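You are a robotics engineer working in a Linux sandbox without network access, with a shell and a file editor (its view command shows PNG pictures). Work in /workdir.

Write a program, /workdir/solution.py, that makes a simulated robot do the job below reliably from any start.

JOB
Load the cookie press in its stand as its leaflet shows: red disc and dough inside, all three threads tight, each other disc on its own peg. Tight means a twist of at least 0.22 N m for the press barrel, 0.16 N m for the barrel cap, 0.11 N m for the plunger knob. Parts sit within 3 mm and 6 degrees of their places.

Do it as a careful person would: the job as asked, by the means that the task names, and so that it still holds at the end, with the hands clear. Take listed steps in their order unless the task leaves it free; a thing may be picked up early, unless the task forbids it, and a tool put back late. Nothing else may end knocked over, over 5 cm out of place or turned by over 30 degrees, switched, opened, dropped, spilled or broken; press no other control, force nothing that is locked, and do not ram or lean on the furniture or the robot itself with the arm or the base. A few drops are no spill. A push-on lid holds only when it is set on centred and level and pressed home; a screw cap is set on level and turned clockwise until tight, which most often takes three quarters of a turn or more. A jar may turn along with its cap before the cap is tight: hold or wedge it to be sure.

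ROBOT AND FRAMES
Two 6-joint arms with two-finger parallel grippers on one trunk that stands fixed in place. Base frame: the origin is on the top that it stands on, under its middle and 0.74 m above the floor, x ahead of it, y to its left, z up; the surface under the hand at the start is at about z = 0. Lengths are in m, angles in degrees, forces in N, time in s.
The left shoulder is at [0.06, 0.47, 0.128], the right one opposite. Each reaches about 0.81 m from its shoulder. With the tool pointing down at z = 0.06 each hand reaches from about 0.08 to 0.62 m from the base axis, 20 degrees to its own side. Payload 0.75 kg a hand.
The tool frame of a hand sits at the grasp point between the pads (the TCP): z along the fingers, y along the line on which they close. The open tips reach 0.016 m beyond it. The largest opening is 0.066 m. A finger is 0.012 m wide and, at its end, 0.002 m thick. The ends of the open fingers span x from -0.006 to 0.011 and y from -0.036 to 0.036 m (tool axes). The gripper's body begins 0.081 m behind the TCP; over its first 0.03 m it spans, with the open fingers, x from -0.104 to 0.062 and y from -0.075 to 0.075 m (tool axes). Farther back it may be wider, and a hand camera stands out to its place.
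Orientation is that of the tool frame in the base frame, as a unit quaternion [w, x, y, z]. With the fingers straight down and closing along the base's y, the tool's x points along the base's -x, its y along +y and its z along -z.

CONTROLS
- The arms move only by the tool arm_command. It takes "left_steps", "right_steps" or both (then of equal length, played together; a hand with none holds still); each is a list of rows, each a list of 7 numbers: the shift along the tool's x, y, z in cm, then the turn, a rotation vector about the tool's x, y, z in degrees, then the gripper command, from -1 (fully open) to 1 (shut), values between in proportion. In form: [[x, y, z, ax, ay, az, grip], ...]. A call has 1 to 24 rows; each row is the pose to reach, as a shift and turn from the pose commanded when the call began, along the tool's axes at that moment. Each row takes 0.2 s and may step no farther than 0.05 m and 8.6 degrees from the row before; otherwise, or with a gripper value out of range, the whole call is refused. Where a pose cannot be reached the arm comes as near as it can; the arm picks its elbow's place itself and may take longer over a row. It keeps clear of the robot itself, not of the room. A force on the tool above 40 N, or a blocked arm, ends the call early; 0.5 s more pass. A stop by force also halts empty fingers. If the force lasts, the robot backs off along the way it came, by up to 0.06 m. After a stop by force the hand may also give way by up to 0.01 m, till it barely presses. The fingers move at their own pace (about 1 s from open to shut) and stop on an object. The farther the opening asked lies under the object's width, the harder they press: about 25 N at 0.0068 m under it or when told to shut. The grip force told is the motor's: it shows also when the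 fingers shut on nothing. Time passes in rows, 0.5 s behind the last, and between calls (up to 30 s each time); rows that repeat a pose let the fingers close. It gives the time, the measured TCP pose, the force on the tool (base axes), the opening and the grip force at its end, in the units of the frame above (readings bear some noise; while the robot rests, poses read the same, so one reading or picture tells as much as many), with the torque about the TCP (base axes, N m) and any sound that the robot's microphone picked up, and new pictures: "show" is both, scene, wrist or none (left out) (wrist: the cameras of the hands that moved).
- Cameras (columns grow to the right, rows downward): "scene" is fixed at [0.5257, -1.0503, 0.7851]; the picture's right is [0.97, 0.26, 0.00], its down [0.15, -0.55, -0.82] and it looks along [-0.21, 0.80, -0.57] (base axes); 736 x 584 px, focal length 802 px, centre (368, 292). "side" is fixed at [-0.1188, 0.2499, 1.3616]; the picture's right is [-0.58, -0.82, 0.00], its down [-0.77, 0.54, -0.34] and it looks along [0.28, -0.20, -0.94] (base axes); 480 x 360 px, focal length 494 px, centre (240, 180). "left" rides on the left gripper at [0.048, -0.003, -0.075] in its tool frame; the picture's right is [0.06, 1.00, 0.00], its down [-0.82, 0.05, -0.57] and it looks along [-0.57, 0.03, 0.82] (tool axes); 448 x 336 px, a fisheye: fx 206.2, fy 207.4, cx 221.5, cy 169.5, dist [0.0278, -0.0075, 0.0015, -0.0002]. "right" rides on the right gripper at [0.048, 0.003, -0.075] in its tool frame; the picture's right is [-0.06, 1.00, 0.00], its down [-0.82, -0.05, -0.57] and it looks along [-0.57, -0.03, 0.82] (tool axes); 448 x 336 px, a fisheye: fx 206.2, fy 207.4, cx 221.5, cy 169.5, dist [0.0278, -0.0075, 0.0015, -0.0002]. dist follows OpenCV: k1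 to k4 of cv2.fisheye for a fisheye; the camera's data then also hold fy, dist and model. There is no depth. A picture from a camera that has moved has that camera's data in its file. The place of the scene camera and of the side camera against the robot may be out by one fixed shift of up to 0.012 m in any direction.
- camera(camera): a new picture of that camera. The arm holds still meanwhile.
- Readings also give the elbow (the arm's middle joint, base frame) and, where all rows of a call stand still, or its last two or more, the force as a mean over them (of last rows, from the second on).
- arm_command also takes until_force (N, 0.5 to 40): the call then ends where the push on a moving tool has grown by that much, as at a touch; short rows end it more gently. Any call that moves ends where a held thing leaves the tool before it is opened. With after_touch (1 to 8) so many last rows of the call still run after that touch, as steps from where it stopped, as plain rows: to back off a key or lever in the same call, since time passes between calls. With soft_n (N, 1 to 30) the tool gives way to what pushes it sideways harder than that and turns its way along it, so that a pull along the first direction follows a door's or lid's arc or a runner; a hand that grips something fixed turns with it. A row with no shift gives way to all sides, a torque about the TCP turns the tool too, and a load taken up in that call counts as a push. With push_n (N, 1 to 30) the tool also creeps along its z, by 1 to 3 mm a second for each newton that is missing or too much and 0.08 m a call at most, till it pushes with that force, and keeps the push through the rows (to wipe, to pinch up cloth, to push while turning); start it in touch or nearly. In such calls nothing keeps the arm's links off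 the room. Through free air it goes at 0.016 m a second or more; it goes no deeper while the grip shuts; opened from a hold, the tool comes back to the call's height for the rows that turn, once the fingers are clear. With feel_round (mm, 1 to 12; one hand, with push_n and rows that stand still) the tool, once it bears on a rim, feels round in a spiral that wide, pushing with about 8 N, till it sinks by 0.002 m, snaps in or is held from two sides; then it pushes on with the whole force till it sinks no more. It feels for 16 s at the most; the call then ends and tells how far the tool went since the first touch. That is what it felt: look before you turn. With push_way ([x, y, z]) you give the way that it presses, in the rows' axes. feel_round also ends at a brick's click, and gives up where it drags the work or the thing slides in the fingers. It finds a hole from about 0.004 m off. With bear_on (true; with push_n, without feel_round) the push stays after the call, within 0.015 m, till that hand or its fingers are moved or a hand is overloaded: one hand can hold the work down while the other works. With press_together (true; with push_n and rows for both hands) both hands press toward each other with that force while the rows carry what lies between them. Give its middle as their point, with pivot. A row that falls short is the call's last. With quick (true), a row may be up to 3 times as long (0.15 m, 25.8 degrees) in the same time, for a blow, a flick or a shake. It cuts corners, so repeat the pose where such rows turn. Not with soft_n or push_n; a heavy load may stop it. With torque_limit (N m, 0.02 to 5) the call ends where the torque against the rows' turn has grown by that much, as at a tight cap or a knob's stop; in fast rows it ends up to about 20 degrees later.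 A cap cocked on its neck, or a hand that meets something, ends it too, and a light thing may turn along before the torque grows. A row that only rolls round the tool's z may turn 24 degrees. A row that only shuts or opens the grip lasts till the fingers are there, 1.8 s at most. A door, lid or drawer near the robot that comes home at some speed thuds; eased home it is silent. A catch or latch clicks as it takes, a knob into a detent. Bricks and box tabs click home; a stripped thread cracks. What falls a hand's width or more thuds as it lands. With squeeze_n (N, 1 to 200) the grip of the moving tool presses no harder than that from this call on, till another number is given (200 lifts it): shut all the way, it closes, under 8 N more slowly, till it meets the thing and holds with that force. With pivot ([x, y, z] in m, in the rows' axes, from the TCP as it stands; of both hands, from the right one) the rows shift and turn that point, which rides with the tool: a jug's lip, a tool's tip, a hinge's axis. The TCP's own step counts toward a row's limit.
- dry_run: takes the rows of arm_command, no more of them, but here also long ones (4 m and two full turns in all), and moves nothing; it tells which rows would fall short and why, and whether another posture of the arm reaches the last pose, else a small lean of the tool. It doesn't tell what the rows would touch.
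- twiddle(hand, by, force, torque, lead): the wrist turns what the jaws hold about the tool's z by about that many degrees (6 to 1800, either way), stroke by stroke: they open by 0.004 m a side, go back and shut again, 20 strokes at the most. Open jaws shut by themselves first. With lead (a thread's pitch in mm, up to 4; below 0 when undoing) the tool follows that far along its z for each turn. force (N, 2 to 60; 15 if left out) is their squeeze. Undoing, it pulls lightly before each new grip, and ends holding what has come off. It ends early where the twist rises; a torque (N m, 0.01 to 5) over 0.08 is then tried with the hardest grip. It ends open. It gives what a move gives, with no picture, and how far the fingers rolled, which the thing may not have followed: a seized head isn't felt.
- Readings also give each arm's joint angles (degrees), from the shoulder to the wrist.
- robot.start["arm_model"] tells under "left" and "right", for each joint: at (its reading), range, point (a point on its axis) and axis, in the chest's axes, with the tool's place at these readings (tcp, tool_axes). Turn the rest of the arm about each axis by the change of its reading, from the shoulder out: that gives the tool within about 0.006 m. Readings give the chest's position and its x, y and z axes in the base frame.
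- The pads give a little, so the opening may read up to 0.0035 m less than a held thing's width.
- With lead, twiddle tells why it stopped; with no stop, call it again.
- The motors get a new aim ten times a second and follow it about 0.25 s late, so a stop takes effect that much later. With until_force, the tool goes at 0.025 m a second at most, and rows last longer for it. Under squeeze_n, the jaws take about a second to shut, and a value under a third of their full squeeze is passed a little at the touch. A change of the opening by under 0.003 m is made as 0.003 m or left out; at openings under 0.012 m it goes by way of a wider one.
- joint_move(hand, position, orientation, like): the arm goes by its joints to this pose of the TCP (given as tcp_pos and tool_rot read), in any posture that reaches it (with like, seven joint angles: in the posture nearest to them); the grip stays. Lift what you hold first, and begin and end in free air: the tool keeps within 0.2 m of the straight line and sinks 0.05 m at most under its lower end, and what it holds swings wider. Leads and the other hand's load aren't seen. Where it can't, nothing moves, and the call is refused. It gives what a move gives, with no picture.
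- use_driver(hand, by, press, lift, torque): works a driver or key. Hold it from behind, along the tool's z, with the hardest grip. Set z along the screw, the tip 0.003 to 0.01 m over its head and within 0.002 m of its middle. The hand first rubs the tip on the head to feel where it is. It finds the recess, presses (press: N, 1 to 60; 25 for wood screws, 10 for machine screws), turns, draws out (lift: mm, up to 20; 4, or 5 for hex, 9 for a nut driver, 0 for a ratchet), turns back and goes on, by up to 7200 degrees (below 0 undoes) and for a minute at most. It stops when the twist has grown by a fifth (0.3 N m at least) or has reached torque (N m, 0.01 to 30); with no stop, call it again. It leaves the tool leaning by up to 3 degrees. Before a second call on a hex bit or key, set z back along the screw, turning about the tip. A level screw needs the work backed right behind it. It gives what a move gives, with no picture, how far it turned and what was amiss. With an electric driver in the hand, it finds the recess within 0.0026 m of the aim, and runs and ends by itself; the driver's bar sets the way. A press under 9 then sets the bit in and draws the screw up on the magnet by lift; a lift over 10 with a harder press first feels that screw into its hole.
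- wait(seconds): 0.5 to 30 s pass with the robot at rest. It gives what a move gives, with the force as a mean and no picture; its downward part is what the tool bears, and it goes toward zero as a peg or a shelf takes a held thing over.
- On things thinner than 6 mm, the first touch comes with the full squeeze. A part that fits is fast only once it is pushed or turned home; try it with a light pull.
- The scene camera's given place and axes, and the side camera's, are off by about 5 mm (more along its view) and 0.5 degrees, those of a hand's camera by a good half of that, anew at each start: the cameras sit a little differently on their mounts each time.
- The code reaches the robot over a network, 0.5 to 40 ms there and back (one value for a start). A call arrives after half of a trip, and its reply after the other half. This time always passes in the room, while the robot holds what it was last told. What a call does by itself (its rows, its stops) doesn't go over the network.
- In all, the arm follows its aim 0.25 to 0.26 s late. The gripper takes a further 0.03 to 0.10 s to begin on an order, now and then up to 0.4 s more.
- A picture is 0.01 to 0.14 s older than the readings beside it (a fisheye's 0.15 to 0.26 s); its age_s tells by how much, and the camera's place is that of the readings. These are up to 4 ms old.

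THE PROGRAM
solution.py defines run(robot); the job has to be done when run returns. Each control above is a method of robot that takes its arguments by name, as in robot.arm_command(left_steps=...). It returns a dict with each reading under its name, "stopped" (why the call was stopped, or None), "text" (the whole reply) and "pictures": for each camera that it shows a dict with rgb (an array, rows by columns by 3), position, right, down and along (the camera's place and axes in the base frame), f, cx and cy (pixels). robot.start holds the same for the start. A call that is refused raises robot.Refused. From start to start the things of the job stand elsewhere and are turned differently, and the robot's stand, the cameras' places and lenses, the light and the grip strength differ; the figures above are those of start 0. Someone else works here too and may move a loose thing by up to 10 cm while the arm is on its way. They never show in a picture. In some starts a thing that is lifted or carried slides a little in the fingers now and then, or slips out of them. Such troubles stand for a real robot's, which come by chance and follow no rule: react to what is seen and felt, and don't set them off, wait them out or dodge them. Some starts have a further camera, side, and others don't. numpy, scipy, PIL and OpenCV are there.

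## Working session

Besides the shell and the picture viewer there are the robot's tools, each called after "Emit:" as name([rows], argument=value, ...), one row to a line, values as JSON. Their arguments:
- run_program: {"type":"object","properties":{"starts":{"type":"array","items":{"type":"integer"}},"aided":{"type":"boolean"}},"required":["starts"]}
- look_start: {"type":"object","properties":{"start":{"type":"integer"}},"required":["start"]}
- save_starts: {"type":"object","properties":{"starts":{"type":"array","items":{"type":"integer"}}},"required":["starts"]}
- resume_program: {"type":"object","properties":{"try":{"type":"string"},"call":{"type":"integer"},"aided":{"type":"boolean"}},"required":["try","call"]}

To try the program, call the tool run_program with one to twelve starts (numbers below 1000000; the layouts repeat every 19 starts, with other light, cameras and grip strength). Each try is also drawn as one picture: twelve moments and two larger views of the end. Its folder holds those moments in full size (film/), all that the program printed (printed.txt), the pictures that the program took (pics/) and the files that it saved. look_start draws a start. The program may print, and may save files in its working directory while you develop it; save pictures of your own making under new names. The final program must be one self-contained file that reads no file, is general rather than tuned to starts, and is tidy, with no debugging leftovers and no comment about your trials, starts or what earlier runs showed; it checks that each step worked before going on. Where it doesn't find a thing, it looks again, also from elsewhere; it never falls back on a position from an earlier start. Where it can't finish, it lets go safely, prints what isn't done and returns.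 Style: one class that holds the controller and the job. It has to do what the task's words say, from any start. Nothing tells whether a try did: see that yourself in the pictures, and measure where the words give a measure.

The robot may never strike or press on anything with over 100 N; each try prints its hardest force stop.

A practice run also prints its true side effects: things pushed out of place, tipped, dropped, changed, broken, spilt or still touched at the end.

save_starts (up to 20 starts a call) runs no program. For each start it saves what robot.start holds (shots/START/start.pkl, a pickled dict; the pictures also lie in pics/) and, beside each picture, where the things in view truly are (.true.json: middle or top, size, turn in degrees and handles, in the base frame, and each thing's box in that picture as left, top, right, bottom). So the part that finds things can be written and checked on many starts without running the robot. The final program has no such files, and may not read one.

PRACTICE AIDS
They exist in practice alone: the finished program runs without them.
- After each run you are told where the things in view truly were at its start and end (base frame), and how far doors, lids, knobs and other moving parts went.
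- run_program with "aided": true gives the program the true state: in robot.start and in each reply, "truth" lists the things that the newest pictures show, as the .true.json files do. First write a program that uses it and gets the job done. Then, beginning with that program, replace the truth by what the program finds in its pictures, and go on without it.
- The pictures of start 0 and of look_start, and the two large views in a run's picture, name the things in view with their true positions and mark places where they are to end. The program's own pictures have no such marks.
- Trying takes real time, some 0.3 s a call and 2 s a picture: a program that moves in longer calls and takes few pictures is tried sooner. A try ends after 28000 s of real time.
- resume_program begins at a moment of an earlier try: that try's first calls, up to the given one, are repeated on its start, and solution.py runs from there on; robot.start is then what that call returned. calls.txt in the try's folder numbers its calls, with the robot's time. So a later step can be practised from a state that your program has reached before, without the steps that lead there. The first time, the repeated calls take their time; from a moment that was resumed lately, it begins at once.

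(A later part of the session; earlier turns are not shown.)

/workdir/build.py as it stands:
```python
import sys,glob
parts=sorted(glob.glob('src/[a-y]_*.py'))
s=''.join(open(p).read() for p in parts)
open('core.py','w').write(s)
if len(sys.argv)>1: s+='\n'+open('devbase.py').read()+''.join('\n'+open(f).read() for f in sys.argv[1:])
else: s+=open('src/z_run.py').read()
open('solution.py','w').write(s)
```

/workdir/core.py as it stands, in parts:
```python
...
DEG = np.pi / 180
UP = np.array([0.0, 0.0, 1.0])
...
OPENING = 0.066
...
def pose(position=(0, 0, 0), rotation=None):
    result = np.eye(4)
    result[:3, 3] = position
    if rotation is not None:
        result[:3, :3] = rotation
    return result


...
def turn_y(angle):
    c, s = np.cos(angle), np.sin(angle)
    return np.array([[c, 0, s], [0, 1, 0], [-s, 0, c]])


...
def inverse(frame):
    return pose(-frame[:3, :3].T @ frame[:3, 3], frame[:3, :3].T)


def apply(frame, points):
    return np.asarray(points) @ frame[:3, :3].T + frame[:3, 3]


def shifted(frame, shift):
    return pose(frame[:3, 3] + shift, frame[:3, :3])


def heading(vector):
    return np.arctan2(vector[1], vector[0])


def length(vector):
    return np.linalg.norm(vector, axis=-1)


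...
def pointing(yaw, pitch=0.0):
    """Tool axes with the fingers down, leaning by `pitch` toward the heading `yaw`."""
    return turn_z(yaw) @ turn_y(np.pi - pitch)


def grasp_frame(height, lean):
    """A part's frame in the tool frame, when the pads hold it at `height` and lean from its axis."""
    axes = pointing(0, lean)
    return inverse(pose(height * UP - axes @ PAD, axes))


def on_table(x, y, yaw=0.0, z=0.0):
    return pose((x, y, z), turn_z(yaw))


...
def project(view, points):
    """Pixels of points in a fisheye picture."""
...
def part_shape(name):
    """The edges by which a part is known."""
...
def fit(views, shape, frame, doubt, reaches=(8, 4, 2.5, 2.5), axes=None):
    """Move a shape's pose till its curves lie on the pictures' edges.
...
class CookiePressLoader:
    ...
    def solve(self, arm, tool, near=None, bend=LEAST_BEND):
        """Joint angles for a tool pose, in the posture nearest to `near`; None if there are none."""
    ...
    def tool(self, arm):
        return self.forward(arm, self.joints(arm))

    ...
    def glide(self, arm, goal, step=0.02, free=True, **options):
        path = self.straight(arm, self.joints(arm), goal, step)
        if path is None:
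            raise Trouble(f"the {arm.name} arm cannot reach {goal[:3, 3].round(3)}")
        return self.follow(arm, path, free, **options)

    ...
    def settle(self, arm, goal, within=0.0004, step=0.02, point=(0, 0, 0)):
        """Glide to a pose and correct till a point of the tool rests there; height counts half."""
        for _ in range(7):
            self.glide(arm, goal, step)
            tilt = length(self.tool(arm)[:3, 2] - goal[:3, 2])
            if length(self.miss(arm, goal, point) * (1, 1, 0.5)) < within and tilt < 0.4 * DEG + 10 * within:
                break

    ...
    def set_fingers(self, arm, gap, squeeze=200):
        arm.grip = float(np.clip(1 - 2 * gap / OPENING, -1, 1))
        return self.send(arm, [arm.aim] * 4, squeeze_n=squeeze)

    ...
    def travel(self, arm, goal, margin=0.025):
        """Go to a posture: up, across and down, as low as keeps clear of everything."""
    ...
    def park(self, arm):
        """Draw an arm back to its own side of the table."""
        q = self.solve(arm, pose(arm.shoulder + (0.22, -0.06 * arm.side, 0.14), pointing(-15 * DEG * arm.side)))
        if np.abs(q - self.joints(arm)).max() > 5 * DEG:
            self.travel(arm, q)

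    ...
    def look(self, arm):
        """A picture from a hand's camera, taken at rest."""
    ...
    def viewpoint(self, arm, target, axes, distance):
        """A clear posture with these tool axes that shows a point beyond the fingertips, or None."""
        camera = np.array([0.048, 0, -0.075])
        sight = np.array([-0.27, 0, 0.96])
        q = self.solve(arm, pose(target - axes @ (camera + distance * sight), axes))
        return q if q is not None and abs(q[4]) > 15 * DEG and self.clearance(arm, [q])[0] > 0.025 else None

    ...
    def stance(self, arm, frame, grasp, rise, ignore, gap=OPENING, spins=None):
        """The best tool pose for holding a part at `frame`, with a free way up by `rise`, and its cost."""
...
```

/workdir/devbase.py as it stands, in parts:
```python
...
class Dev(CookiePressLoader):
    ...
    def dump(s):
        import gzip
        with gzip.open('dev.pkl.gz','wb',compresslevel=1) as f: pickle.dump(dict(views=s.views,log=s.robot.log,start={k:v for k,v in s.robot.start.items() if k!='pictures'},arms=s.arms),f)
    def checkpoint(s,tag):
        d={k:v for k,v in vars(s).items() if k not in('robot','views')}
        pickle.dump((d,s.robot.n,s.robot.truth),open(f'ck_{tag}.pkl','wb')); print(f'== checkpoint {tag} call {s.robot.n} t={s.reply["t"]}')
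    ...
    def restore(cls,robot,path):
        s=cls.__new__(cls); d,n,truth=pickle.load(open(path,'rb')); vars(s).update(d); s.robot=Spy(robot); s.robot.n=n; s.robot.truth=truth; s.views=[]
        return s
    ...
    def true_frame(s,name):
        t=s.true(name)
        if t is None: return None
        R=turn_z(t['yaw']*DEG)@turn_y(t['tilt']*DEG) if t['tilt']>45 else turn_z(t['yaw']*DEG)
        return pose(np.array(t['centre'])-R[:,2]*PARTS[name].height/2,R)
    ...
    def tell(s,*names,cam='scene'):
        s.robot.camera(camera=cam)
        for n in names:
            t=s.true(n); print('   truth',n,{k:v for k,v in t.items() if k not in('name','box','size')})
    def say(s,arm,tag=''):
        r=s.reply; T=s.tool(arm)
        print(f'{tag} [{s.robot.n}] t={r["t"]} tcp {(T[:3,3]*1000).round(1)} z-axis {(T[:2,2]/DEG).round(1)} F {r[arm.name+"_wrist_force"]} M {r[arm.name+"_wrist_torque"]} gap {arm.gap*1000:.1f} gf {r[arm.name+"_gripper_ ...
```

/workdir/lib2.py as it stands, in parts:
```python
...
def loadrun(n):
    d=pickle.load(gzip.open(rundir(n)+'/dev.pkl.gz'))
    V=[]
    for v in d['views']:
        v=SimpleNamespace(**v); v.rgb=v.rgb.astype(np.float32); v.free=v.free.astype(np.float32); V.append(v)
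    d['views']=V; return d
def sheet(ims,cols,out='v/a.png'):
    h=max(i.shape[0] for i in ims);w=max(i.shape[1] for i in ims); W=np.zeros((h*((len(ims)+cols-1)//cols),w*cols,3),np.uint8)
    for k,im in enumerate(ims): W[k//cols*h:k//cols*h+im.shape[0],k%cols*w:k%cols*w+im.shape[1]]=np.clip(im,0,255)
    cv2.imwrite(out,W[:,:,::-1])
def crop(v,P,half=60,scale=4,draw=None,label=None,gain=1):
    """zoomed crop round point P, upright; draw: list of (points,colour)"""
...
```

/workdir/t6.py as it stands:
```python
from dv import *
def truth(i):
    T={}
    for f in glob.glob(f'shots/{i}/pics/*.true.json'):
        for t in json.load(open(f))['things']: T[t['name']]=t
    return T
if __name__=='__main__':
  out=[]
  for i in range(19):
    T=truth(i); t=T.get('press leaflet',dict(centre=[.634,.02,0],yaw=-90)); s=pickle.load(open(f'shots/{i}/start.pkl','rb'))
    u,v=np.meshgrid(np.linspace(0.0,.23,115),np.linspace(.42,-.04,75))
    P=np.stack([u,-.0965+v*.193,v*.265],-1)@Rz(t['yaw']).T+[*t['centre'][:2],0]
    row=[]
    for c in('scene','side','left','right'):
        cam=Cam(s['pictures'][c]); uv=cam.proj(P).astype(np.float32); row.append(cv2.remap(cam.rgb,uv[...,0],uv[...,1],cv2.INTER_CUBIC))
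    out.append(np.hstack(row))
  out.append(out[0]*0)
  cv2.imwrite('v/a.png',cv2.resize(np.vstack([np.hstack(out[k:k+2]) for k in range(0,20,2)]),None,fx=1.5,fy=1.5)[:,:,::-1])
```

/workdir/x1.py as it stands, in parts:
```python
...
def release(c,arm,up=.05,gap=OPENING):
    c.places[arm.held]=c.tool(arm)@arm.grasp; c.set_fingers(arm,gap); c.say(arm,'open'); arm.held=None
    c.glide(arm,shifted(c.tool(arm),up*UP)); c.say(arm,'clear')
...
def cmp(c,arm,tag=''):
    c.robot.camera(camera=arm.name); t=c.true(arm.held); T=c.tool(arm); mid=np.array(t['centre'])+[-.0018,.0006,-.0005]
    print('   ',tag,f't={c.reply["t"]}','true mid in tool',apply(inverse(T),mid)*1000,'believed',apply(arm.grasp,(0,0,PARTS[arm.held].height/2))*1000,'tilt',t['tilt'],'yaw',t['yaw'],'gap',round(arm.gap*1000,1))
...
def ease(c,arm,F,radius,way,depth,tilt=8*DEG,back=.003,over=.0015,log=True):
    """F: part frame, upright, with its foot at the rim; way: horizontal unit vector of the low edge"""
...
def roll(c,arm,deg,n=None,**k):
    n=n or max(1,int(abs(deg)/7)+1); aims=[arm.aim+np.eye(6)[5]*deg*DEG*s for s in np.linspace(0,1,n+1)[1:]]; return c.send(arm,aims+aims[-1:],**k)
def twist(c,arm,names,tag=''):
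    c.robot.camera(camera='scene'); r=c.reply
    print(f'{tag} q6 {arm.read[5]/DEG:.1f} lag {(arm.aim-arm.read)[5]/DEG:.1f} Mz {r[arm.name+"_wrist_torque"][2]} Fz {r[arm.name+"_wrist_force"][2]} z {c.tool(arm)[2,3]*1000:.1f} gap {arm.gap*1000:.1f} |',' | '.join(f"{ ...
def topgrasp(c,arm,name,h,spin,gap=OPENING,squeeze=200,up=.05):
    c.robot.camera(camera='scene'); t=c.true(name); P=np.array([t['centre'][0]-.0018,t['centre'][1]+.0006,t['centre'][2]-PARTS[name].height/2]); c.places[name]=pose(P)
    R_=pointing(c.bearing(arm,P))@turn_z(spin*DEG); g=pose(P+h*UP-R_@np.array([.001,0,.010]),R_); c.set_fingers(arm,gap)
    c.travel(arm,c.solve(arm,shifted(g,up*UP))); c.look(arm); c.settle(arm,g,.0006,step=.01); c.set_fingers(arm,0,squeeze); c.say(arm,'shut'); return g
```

Emit:
resume_program(try="022_start0", call=195, aided=true)

```text
start 0: the program ran to its end; ended at 227 s after 37 calls; force stops 0; side effects: press barrel is still touched; picture: runs/023_start0/film.png
truly, at the start (base frame, m): press stand middle [0.207, -0.053, 0.028], turned 155.0 degrees; nose ring middle [0.43, 0.34, 0.01], turned -38.0 degrees; blue disc middle [0.234, -0.242, 0.016], turned -112.0 degrees; red disc middle [0.302, -0.269, 0.016], turned -112.0 degrees; green disc middle [0.371, -0.297, 0.016], turned -112.0 degrees; yellow disc middle [0.44, -0.324, 0.016], turned -112.0 degrees; chilled dough log middle [0.257, 0.248, 0.034], turned -75.0 degrees; press plunger middle [0.138, 0.116, 0.045], turned 68.0 degrees; press barrel middle [0.481, 0.205, 0.026], turned -3.0 degrees; barrel cap middle [0.26, 0.122, 0.009], turned 176.0 degrees; plunger knob middle [0.39, 0.127, 0.016], turned -73.0 degrees; white saucer middle [0.257, 0.248, 0.007], turned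 -75.0 degrees; ribbed drainer middle [0.337, -0.283, 0.007], turned -112.0 degrees; press leaflet middle [0.634, -0.03, 0.133], turned -90.0 degrees
truly, at the end (base frame, m): press stand middle [0.208, -0.052, 0.028], turned 155.0 degrees; nose ring middle [0.269, -0.08, 0.032], turned -82.0 degrees; blue disc middle [0.234, -0.242, 0.016], turned -112.0 degrees; red disc middle [0.27, -0.08, 0.028], turned -93.0 degrees; green disc middle [0.371, -0.297, 0.016], turned -112.0 degrees; yellow disc middle [0.44, -0.324, 0.016], turned -112.0 degrees; chilled dough log middle [0.257, 0.248, 0.034], turned -75.0 degrees; press plunger middle [0.138, 0.116, 0.045], turned 68.0 degrees; press barrel middle [0.268, -0.08, 0.092], turned 166.0 degrees; barrel cap middle [0.26, 0.122, 0.009], turned 176.0 degrees; plunger knob middle [0.39, 0.127, 0.016], turned -73.0 degrees; ribbed drainer middle [0.337, -0.283, 0.007], turned -112.0 degrees; white saucer middle [0.257, 0.248, 0.007], turned -75.0 degrees; press leaflet middle [0.634, -0.03, 0.133], turned -90.0 degrees
open [196] t=192.0 tcp [268.  -70.   96.5] z-axis [ 14.5 -53.4] F [0.4, -0.9, 1.3] M [0.09, 0.01, -0.01] gap 65.8 gf 0.1 stop None
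clear [197] t=193.5 tcp [267.3 -69.6 158.3] z-axis [ 14.4 -53.5] F [0.2, 0.8, -1.9] M [-0.08, 0.01, -0.04] gap 65.8 gf 0.1 stop None
   truth barrel {'centre': [0.271, -0.078, 0.081], 'yaw': 105.0, 'tilt': 180, 'foot_top_z': [0.031, 0.131]}
shut [210] t=208.9 tcp [267.3 -78.7 121.8] z-axis [0. 0.] F [1.5, 3.8, 1.0] M [-0.05, 0.02, 0.02] gap 51.4 gf 24.4 stop None
== checkpoint top call 210 t=208.9
 q6 -118.6 lag -0.1 Mz 0.0 Fz -0.4 z 121.8 gap 51.4 | barrel 75 0.031 t180 | ring -73 0.022 t0
 q6 -88.8 lag 0.1 Mz 0.0 Fz 0.4 z 121.9 gap 51.4 | barrel 45 0.031 t180 | ring -75 0.022 t0
 q6 -58.9 lag 0.2 Mz 0.0 Fz 0.0 z 122.2 gap 51.4 | barrel 16 0.032 t180 | ring -75 0.022 t0
 q6 -29.0 lag 0.3 Mz 0.04 Fz -0.3 z 122.6 gap 51.4 | barrel -14 0.032 t180 | ring -78 0.022 t0
 q6 1.1 lag 0.2 Mz -0.02 Fz 0.3 z 122.8 gap 51.4 | barrel -44 0.032 t179 | ring -79 0.022 t0
 q6 31.1 lag 0.2 Mz 0.01 Fz -0.2 z 122.6 gap 51.4 | barrel -74 0.031 t179 | ring -80 0.022 t0
 q6 60.9 lag 0.4 Mz 0.0 Fz 0.4 z 122.8 gap 51.4 | barrel -104 0.032 t179 | ring -80 0.022 t0
 q6 91.3 lag -0.0 Mz 0.01 Fz -0.6 z 123.1 gap 51.4 | barrel -134 0.032 t179 | ring -81 0.022 t0
 q6 121.0 lag 0.3 Mz 0.01 Fz -1.0 z 123.8 gap 51.4 | barrel -164 0.032 t179 | ring -81 0.022 t0
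 q6 150.8 lag 0.5 Mz 0.0 Fz -1.3 z 124.0 gap 51.4 | barrel 166 0.033 t179 | ring -81 0.022 t0
lift q6 151.3 lag -0.0 Mz 0.01 Fz -2.3 z 132.1 gap 51.4 | barrel 166 0.041 t179 | ring -82 0.022 t0
```

```bash
cd /workdir && cat > e4.py <<'EOF'
def run(robot):
    c=Dev.restore(robot,'/workdir/runs/019_start0/ck_red.pkl'); L,R=c.arms
    try:
        c.park(R)
        F=c.true_frame('barrel'); P=c.places['ring'][:3,3].copy()
        G=grasp_frame(.065,-75*DEG); a=c.stance(L,F,G,.06,['barrel'],spins=(0,np.pi)); b=c.stance(L,on_table(*P[:2],0,.031),G,.04,['ring','red','barrel'])
        c.set_fingers(L,OPENING)
        mid=apply(F,(0,0,.05))
        for yaw in (90,-90,60):
            for d in (.11,.13,.15):
                q=c.viewpoint(L,mid,pointing(heading(F[:,2])+yaw*DEG,-15*DEG),d)
                if q is not None: c.travel(L,q); c.look(L); c.views[-1]['tag']='side'; break
        c.travel(L,c.solve(L,shifted(a.tool,.06*UP))); v=c.look(L); c.views[-1]['tag']='barrel'
        r=fit([v],part_shape('barrel'),F,[.005,.005,.0002,1e-4,1e-4,.05]); print('seen',(r.pose[:3,3]-F[:3,3])*1000,r.share); F=r.pose
        g=F@on_table(0,0,a.spin)@inverse(G); c.settle(L,shifted(g,.035*UP),.001); c.settle(L,g,.001,step=.01); c.set_fingers(L,0); c.say(L,'shut')
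        L.held='barrel'; L.grasp=G; c.glide(L,shifted(g,.06*UP)); cmp(c,L)
        c.travel(L,c.solve(L,shifted(b.tool,.04*UP))); cmp(c,L); c.look(L)
        F0=b.tool@G; x=b.tool[:3,2]*(1,1,0); x/=length(x)
        ease(c,L,pose(P+.02*UP,F0[:3,:3]),.0265,x,.013); c.tell('barrel'); c.checkpoint('in')
        release(c,L,.06); c.tell('barrel'); c.park(L)
        g=topgrasp(c,R,'barrel',.08,-150); c.checkpoint('top')
        for k in range(10): roll(c,R,30); twist(c,R,['barrel','ring'])
    except Exception: traceback.print_exc(file=sys.stdout)
    c.dump()
EOF
python3 build.py x1.py e4.py
```

```text
(no output)
```

Emit:
resume_program(try="019_start0", call=163, aided=true)

```text
start 0: the program ran to its end; ended at 243 s after 81 calls; force stops 0; side effects: press barrel is still touched; picture: runs/024_start0/film.png
truly, at the start (base frame, m): press stand middle [0.207, -0.053, 0.028], turned 155.0 degrees; nose ring middle [0.43, 0.34, 0.01], turned -38.0 degrees; blue disc middle [0.234, -0.242, 0.016], turned -112.0 degrees; red disc middle [0.302, -0.269, 0.016], turned -112.0 degrees; green disc middle [0.371, -0.297, 0.016], turned -112.0 degrees; yellow disc middle [0.44, -0.324, 0.016], turned -112.0 degrees; chilled dough log middle [0.257, 0.248, 0.034], turned -75.0 degrees; press plunger middle [0.138, 0.116, 0.045], turned 68.0 degrees; press barrel middle [0.481, 0.205, 0.026], turned -3.0 degrees; barrel cap middle [0.26, 0.122, 0.009], turned 176.0 degrees; plunger knob middle [0.39, 0.127, 0.016], turned -73.0 degrees; white saucer middle [0.257, 0.248, 0.007], turned -75.0 degrees; ribbed drainer middle [0.337, -0.283, 0.007], turned -112.0 degrees; press leaflet middle [0.634, -0.03, 0.133], turned -90.0 degrees
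truly, at the end (base frame, m): press stand middle [0.208, -0.053, 0.028], turned 155.0 degrees; nose ring middle [0.269, -0.082, 0.033], turned -7.0 degrees; blue disc middle [0.234, -0.242, 0.016], turned -112.0 degrees; red disc middle [0.268, -0.083, 0.029], turned -24.0 degrees; green disc middle [0.371, -0.297, 0.016], turned -112.0 degrees; yellow disc middle [0.44, -0.324, 0.016], turned -112.0 degrees; chilled dough log middle [0.257, 0.248, 0.034], turned -75.0 degrees; press plunger middle [0.138, 0.116, 0.045], turned 68.0 degrees; press barrel middle [0.269, -0.082, 0.087], turned 167.0 degrees; barrel cap middle [0.26, 0.122, 0.009], turned 176.0 degrees; plunger knob middle [0.39, 0.127, 0.016], turned -73.0 degrees; ribbed drainer middle [0.337, -0.283, 0.007], turned -112.0 degrees; white saucer middle [0.257, 0.248, 0.007], turned -75.0 degrees; press leaflet middle [0.634, -0.03, 0.133], turned -90.0 degrees
seen [-1.52  0.58 -0.22] 0.5666666666666667
shut [188] t=186.1 tcp [495.  204.5  42. ] z-axis [-14.7   0.9] F [1.1, -0.4, -1.3] M [0.01, -0.01, -0.01] gap 51.7 gf 25.2 stop None
     t=187.4 true mid in tool [-10.32  -1.55  16.57] believed [-10.49   0.    13.88] tilt 90 yaw 76.0 gap 51.7
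REFUSED joint_move it found no way there; nothing moved {'position': [0.274, -0.065, 0.178], 'like': [65.788, 15.892, 0.0, 109.806, -18.315, -22.928, -167.313]}
     t=194.2 true mid in tool [-8.32  0.28 16.1 ] believed [-10.49   0.    13.88] tilt 1 yaw 105.0 gap 51.7
     [-0.44  4.45 -0.78] tilt [ 2.29 -7.97] [-0.4, -0.6, 0.6]
     [ 0.59 -1.09 -2.58] tilt [ 1.99 -7.94] [-1.8, 2.7, 1.1]
     [ 0.83 -0.42 -6.27] tilt [-0.13 -0.29] [0.3, -1.0, 0.6]
     [ 1.37 -2.14 -6.91] tilt [-0.4   0.49] [-0.7, 2.8, 5.4]
   truth barrel {'centre': [0.272, -0.082, 0.087], 'yaw': 105.0, 'tilt': 2, 'foot_top_z': [0.035, 0.138]}
== checkpoint in call 207 t=206.1
open [208] t=208.0 tcp [266.9 -69.   98.3] z-axis [ 14.6 -53.6] F [0.7, 0.8, 0.7] M [0.09, 0.0, -0.03] gap 65.8 gf 0.1 stop None
clear [209] t=209.6 tcp [267.  -69.6 155.1] z-axis [ 14.6 -53.5] F [-0.1, 0.5, -2.5] M [-0.06, 0.0, 0.02] gap 65.8 gf 0.0 stop None
   truth barrel {'centre': [0.271, -0.08, 0.086], 'yaw': 106.0, 'tilt': 0, 'foot_top_z': [0.036, 0.136]}
shut [223] t=226.0 tcp [267.8 -79.8 126.8] z-axis [0.2 0.2] F [1.1, 2.6, 0.0] M [0.17, -0.04, -0.04] gap 51.4 gf 24.9 stop None
== checkpoint top call 223 t=226.0
 q6 -118.8 lag 0.1 Mz 0.04 Fz -0.3 z 127.3 gap 51.4 | barrel 76 0.036 t1 | ring -98 0.022 t1
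 q6 -88.9 lag 0.2 Mz 0.02 Fz -0.1 z 127.5 gap 51.4 | barrel 46 0.036 t1 | ring -127 0.022 t1
 q6 -59.0 lag 0.3 Mz 0.01 Fz -0.1 z 127.7 gap 51.4 | barrel 17 0.036 t0 | ring -157 0.023 t0
 q6 -29.0 lag 0.3 Mz -0.01 Fz -0.1 z 127.6 gap 51.4 | barrel -13 0.036 t0 | ring 173 0.023 t0
 q6 1.1 lag 0.2 Mz 0.02 Fz 0.3 z 127.4 gap 51.4 | barrel -44 0.036 t1 | ring 143 0.022 t1
 q6 30.9 lag 0.4 Mz 0.01 Fz -0.9 z 127.5 gap 51.4 | barrel -73 0.036 t1 | ring 113 0.023 t1
 q6 60.9 lag 0.4 Mz 0.01 Fz -0.5 z 127.6 gap 51.4 | barrel -103 0.036 t1 | ring 83 0.023 t1
 q6 91.0 lag 0.3 Mz 0.05 Fz -1.5 z 127.7 gap 51.4 | barrel -133 0.036 t1 | ring 53 0.022 t1
 q6 120.9 lag 0.4 Mz 0.04 Fz -0.4 z 127.8 gap 51.4 | barrel -163 0.036 t1 | ring 23 0.023 t1
 q6 150.8 lag 0.5 Mz -0.04 Fz 0.0 z 127.8 gap 51.4 | barrel 167 0.036 t1 | ring -7 0.023 t1
```

```bash
cd /workdir && python3 -c "
from lib2 import *
d=loadrun(24); V=d['views']
ims=[]
for v in V[:6]:
    P=np.array(v.truth['press barrel']['centre']); ims.append(crop(v,P,100,3.2,label=f'{v.n}',gain=1.2,draw=[([P+[.06,0,0]],(255,0,0))]))
sheet(ims,3)"
```

```text
(no output)
```

View /workdir/v/a.png

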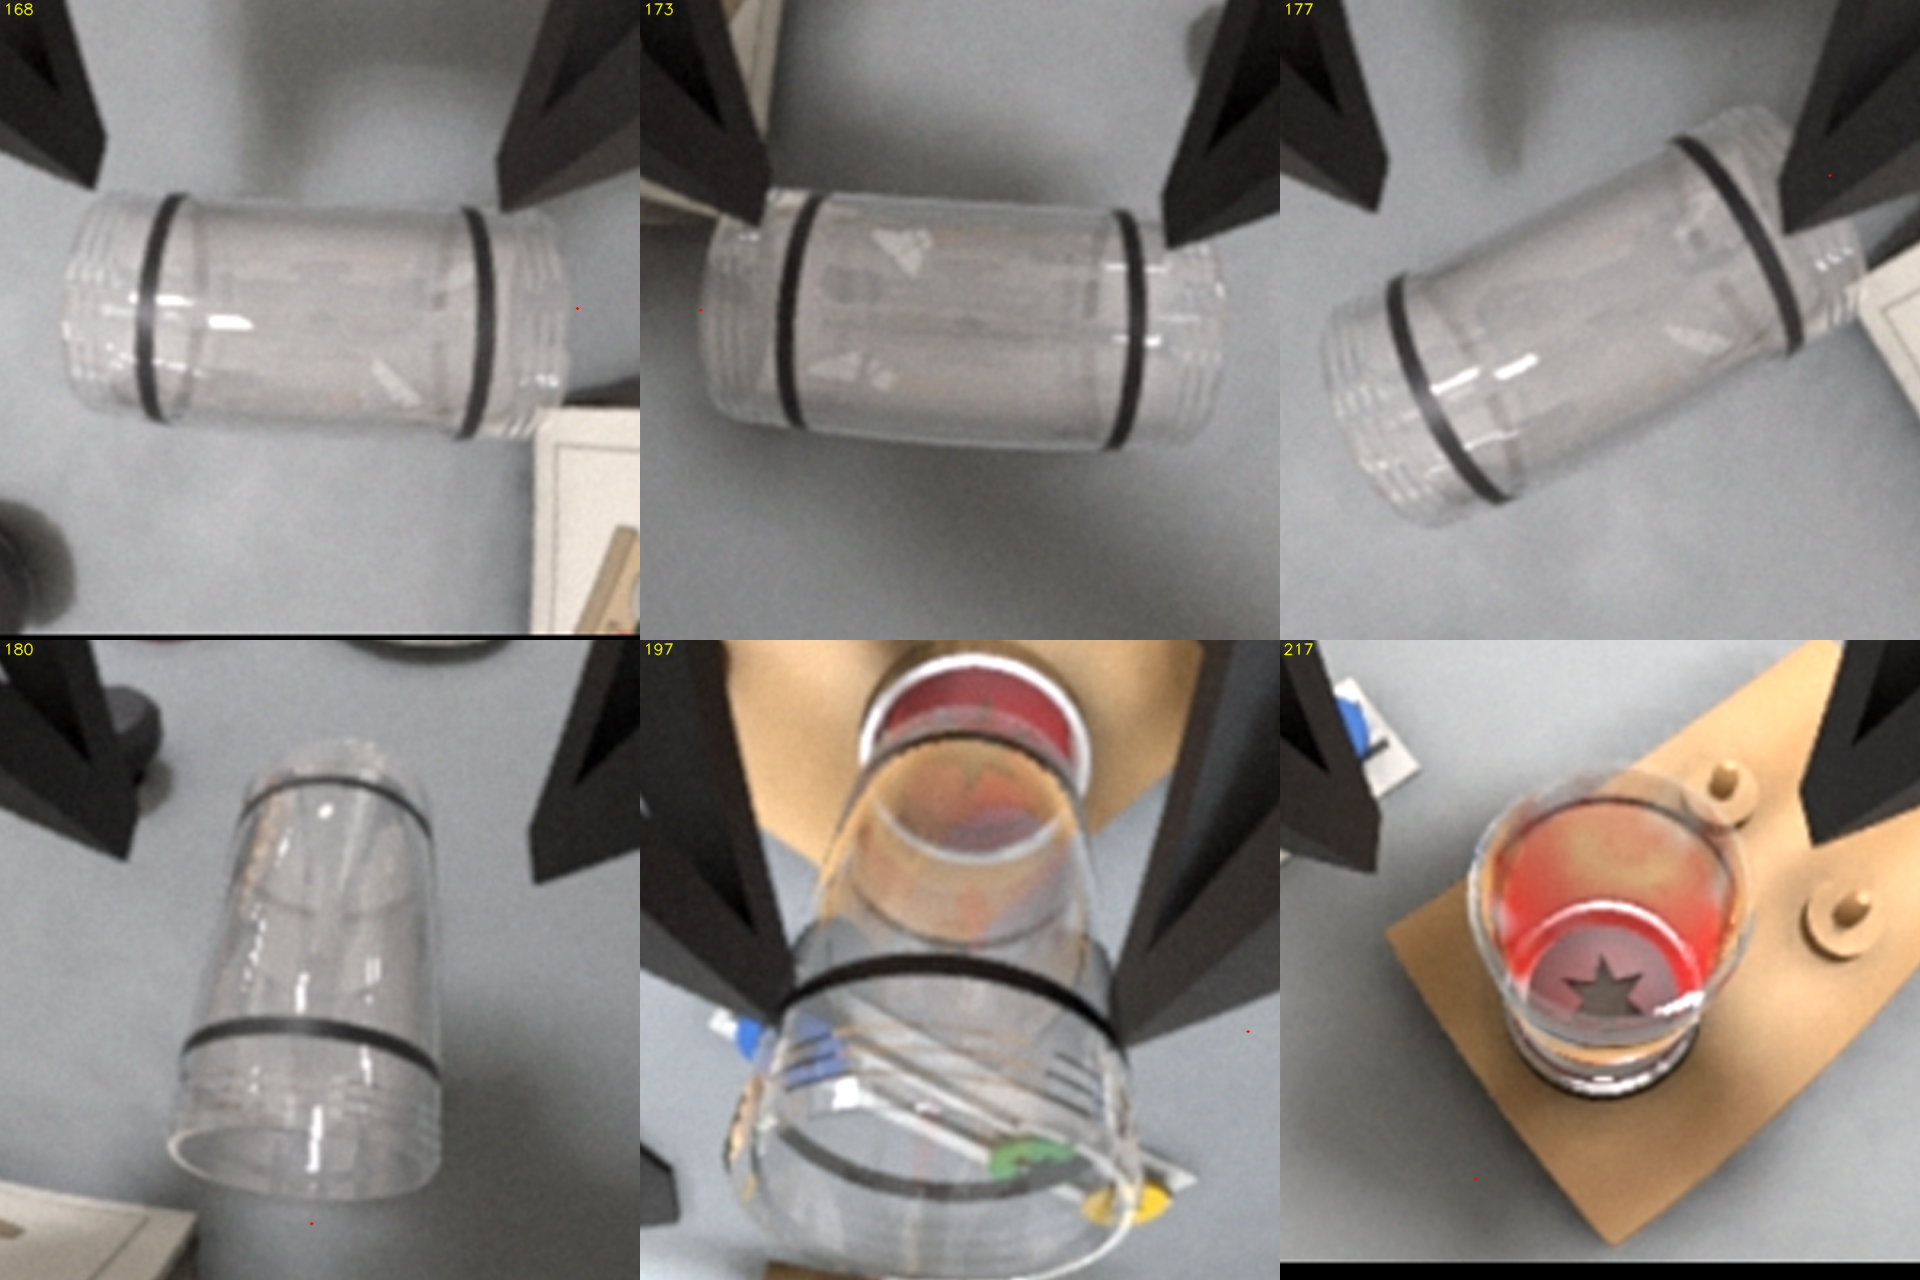

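```bash
cd /workdir && python3 -c "
from t6 import truth
import numpy as np
for i in range(19):
    T=truth(i); b=T.get('press barrel'); s=T['press stand']; y=np.radians(s['yaw']); w=np.array(s['centre'][:2])-.068*np.array([np.cos(y),np.sin(y)])
    print(i,b and (b['centre'][:2],b['yaw'],b['tilt']),'stand',s['centre'][:2],s['yaw'],'well',w.round(3),[round(float(np.hypot(w[0]-.06,w[1]-k)),3) for k in (.47,-.47)])
"; cat > t12.py <<'EOF'
from lib2 import *
d=loadrun(24); V=d['views'][:3]
rows=[]
for v in V:
    F=on_table(.4795,.2055,-3*DEG,.026)@pose(rotation=turn_y(np.pi/2))@pose((0,0,-.05))
    r=fit([v],part_shape('barrel'),F,[.005,.005,.001,1e-4,.01,.05]); F=r.pose
    e=apply(inverse(F),v.pose[:3,3]); a0=heading(e)
    z,a=np.meshgrid(np.arange(-.01,.11,.0001),np.linspace(-55,55,220)*DEG+a0)
    P=np.stack([.0258*np.cos(a),.0258*np.sin(a),z],-1); im=cv2.remap(v.rgb,*[project(v,apply(F,P))[...,k].astype(np.float32) for k in (0,1)],cv2.INTER_CUBIC)
    im=np.clip((im-90)*2.2,0,255)
    for k in range(0,101,10): im[:8,100+k*10]=(255,0,0)
    rows.append(im); print(r.share)
sheet(rows,1)
EOF
python3 t12.py
```

```text
0 ([0.481, 0.205], -3.0, 90) stand [0.207, -0.053] 155.0 well [ 0.269 -0.082] [0.59, 0.441]
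1 ([0.449, 0.155], 11.0, 90) stand [0.296, -0.085] -144.0 well [ 0.351 -0.045] [0.592, 0.515]
2 ([0.283, 0.188], 43.0, 90) stand [0.312, 0.003] -91.0 well [0.313 0.071] [0.473, 0.597]
3 ([0.479, 0.101], -125.0, 90) stand [0.303, -0.02] -92.0 well [0.305 0.048] [0.488, 0.573]
4 ([0.465, 0.359], 113.0, 90) stand [0.31, 0.03] -90.0 well [0.31  0.098] [0.448, 0.621]
5 ([0.127, 0.042], -98.0, 90) stand [0.297, -0.053] -95.0 well [0.303 0.015] [0.516, 0.542]
6 ([0.222, 0.378], -125.0, 90) stand [0.321, -0.058] 16.0 well [ 0.256 -0.077] [0.581, 0.439]
7 ([0.137, -0.009], -109.0, 90) stand [0.373, 0.019] -170.0 well [0.44  0.031] [0.581, 0.629]
8 ([0.207, 0.002], 57.0, 90) stand [0.392, -0.106] 175.0 well [ 0.46  -0.112] [0.706, 0.537]
9 ([0.126, 0.003], 122.0, 90) stand [0.308, -0.083] -95.0 well [ 0.314 -0.015] [0.548, 0.521]
10 ([0.393, 0.234], -15.0, 90) stand [0.167, -0.076] -93.0 well [ 0.171 -0.008] [0.491, 0.475]
11 ([0.58, 0.308], -4.0, 90) stand [0.291, -0.025] -90.0 well [0.291 0.043] [0.485, 0.563]
12 ([0.433, 0.136], -3.0, 90) stand [0.254, -0.075] 151.0 well [ 0.313 -0.108] [0.631, 0.442]
13 ([0.459, 0.343], 53.0, 90) stand [0.241, -0.046] 9.0 well [ 0.174 -0.057] [0.539, 0.429]
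14 ([0.388, 0.06], 10.0, 90) stand [0.192, -0.065] -65.0 well [ 0.163 -0.003] [0.485, 0.478]
15 ([0.251, 0.124], 123.0, 90) stand [0.206, -0.07] -90.0 well [ 0.206 -0.002] [0.494, 0.49]
16 ([0.095, 0.29], -85.0, 90) stand [0.21, -0.078] 27.0 well [ 0.149 -0.109] [0.586, 0.372]
17 ([0.171, 0.101], 41.0, 90) stand [0.31, -0.02] -90.0 well [0.31  0.048] [0.49, 0.575]
18 ([0.045, 0.183], 121.0, 90) stand [0.259, 0.034] -93.0 well [0.263 0.102] [0.42, 0.607]
0.75
0.9479166666666666
0.65625
```

View /workdir/v/a.png

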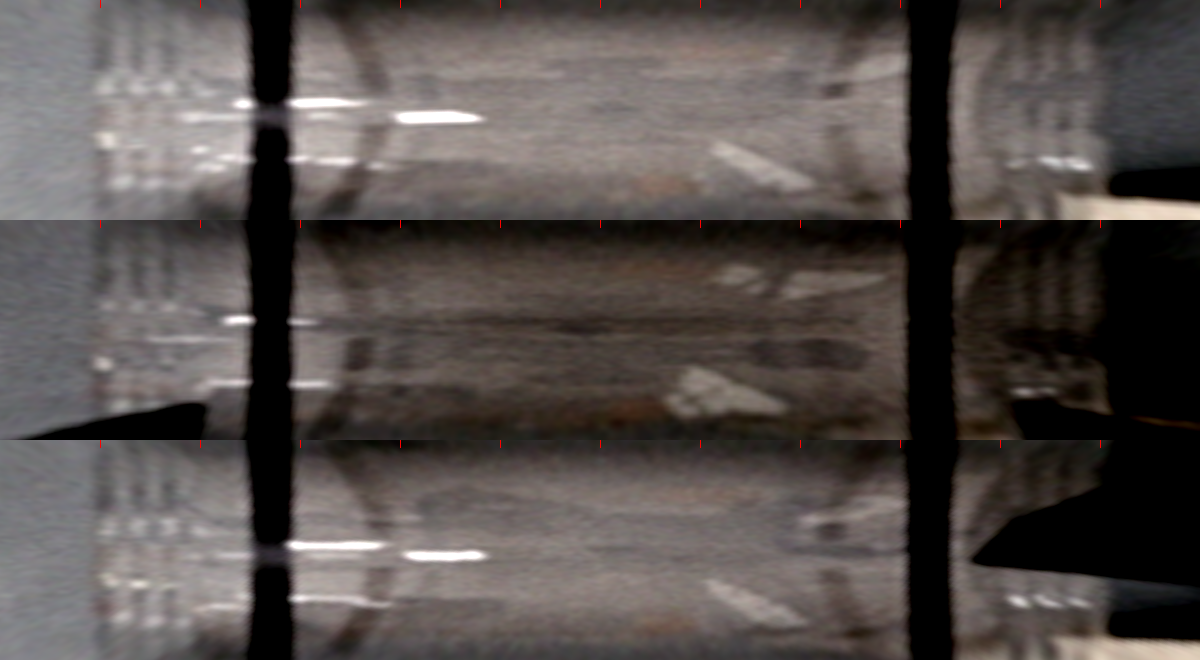

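```bash
cd /workdir && cat > e4.py <<'EOF'
def run(robot):
    c=Dev.restore(robot,'/workdir/runs/023_start0/ck_top.pkl'); L,R=c.arms
    try:
        g=c.tool(R); c.glide(R,shifted(g,.009*UP),free=False)
        for k in range(9):
            g=g@on_table(0,0,30*DEG); c.glide(R,shifted(g,(.008-.001*k)*UP),free=False); twist(c,R,['barrel','ring'])
        c.glide(R,shifted(g,-.015*UP),free=False); twist(c,R,['barrel','ring'],'press')
        roll(c,R,-120); twist(c,R,['barrel','ring'],'back')
        roll(c,R,120); twist(c,R,['barrel','ring'],'on')
        c.glide(R,shifted(g,.015*UP),free=False); twist(c,R,['barrel','ring'],'lift')
    except Exception: traceback.print_exc(file=sys.stdout)
    c.dump()
EOF
python3 build.py x1.py e4.py
```

```text
(no output)
```

Emit:
resume_program(try="023_start0", call=210, aided=true)

```text
start 0: the program ran to its end; ended at 239 s after 27 calls; force stops 0; side effects: press barrel is still touched; picture: runs/025_start0/film.png
truly, at the start (base frame, m): press stand middle [0.207, -0.053, 0.028], turned 155.0 degrees; nose ring middle [0.43, 0.34, 0.01], turned -38.0 degrees; blue disc middle [0.234, -0.242, 0.016], turned -112.0 degrees; red disc middle [0.302, -0.269, 0.016], turned -112.0 degrees; green disc middle [0.371, -0.297, 0.016], turned -112.0 degrees; yellow disc middle [0.44, -0.324, 0.016], turned -112.0 degrees; chilled dough log middle [0.257, 0.248, 0.034], turned -75.0 degrees; press plunger middle [0.138, 0.116, 0.045], turned 68.0 degrees; press barrel middle [0.481, 0.205, 0.026], turned -3.0 degrees; barrel cap middle [0.26, 0.122, 0.009], turned 176.0 degrees; plunger knob middle [0.39, 0.127, 0.016], turned -73.0 degrees; white saucer middle [0.257, 0.248, 0.007], turned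 -75.0 degrees; ribbed drainer middle [0.337, -0.283, 0.007], turned -112.0 degrees; press leaflet middle [0.634, -0.03, 0.133], turned -90.0 degrees
truly, at the end (base frame, m): press stand middle [0.208, -0.051, 0.028], turned 156.0 degrees; nose ring middle [0.269, -0.079, 0.032], turned -73.0 degrees; blue disc middle [0.234, -0.242, 0.016], turned -112.0 degrees; red disc middle [0.27, -0.078, 0.028], turned -84.0 degrees; green disc middle [0.371, -0.297, 0.016], turned -112.0 degrees; yellow disc middle [0.44, -0.324, 0.016], turned -112.0 degrees; chilled dough log middle [0.257, 0.248, 0.034], turned -75.0 degrees; press plunger middle [0.138, 0.116, 0.045], turned 68.0 degrees; press barrel middle [0.268, -0.081, 0.102], turned -160.0 degrees; barrel cap middle [0.26, 0.122, 0.009], turned 176.0 degrees; plunger knob middle [0.39, 0.127, 0.016], turned -73.0 degrees; ribbed drainer middle [0.337, -0.283, 0.007], turned -112.0 degrees; white saucer middle [0.257, 0.248, 0.007], turned -75.0 degrees; press leaflet middle [0.634, -0.03, 0.133], turned -90.0 degrees
 q6 -118.7 lag 0.4 Mz 0.01 Fz -0.3 z 130.9 gap 51.4 | barrel 75 0.04 t180 | ring -73 0.022 t0
 q6 -88.6 lag 0.3 Mz 0.01 Fz 0.0 z 127.6 gap 51.4 | barrel 45 0.037 t180 | ring -73 0.022 t0
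 q6 -58.7 lag 0.4 Mz -0.01 Fz -1.2 z 127.2 gap 51.4 | barrel 15 0.036 t179 | ring -73 0.022 t0
 q6 -28.5 lag 0.2 Mz 0.04 Fz -1.0 z 124.5 gap 51.4 | barrel -15 0.034 t179 | ring -75 0.022 t0
 q6 1.4 lag 0.3 Mz 0.02 Fz -1.5 z 125.6 gap 51.4 | barrel -45 0.035 t179 | ring -77 0.022 t0
 q6 31.3 lag 0.4 Mz 0.0 Fz -1.5 z 125.2 gap 51.4 | barrel -75 0.034 t179 | ring -77 0.022 t0
 q6 61.6 lag 0.1 Mz -0.03 Fz 0.7 z 122.7 gap 51.4 | barrel -105 0.032 t179 | ring -78 0.022 t0
 q6 91.4 lag 0.3 Mz 0.0 Fz -0.4 z 122.2 gap 51.4 | barrel -134 0.031 t179 | ring -78 0.022 t0
 q6 121.4 lag 0.3 Mz -0.03 Fz -0.8 z 122.3 gap 51.4 | barrel -165 0.032 t179 | ring -78 0.022 t0
press q6 122.2 lag -0.5 Mz -0.04 Fz 19.9 z 118.3 gap 51.2 | barrel -162 0.031 t180 | ring -77 0.022 t0
back q6 2.7 lag -1.0 Mz -0.17 Fz 13.4 z 115.0 gap 51.2 | barrel -43 0.031 t180 | ring -67 0.022 t0
on q6 120.6 lag 1.1 Mz 0.09 Fz 10.5 z 113.1 gap 51.2 | barrel -159 0.031 t180 | ring -74 0.022 t0
lift q6 121.4 lag 0.3 Mz -0.03 Fz -1.3 z 134.2 gap 51.2 | barrel -160 0.052 t179 | ring -73 0.022 t0
```

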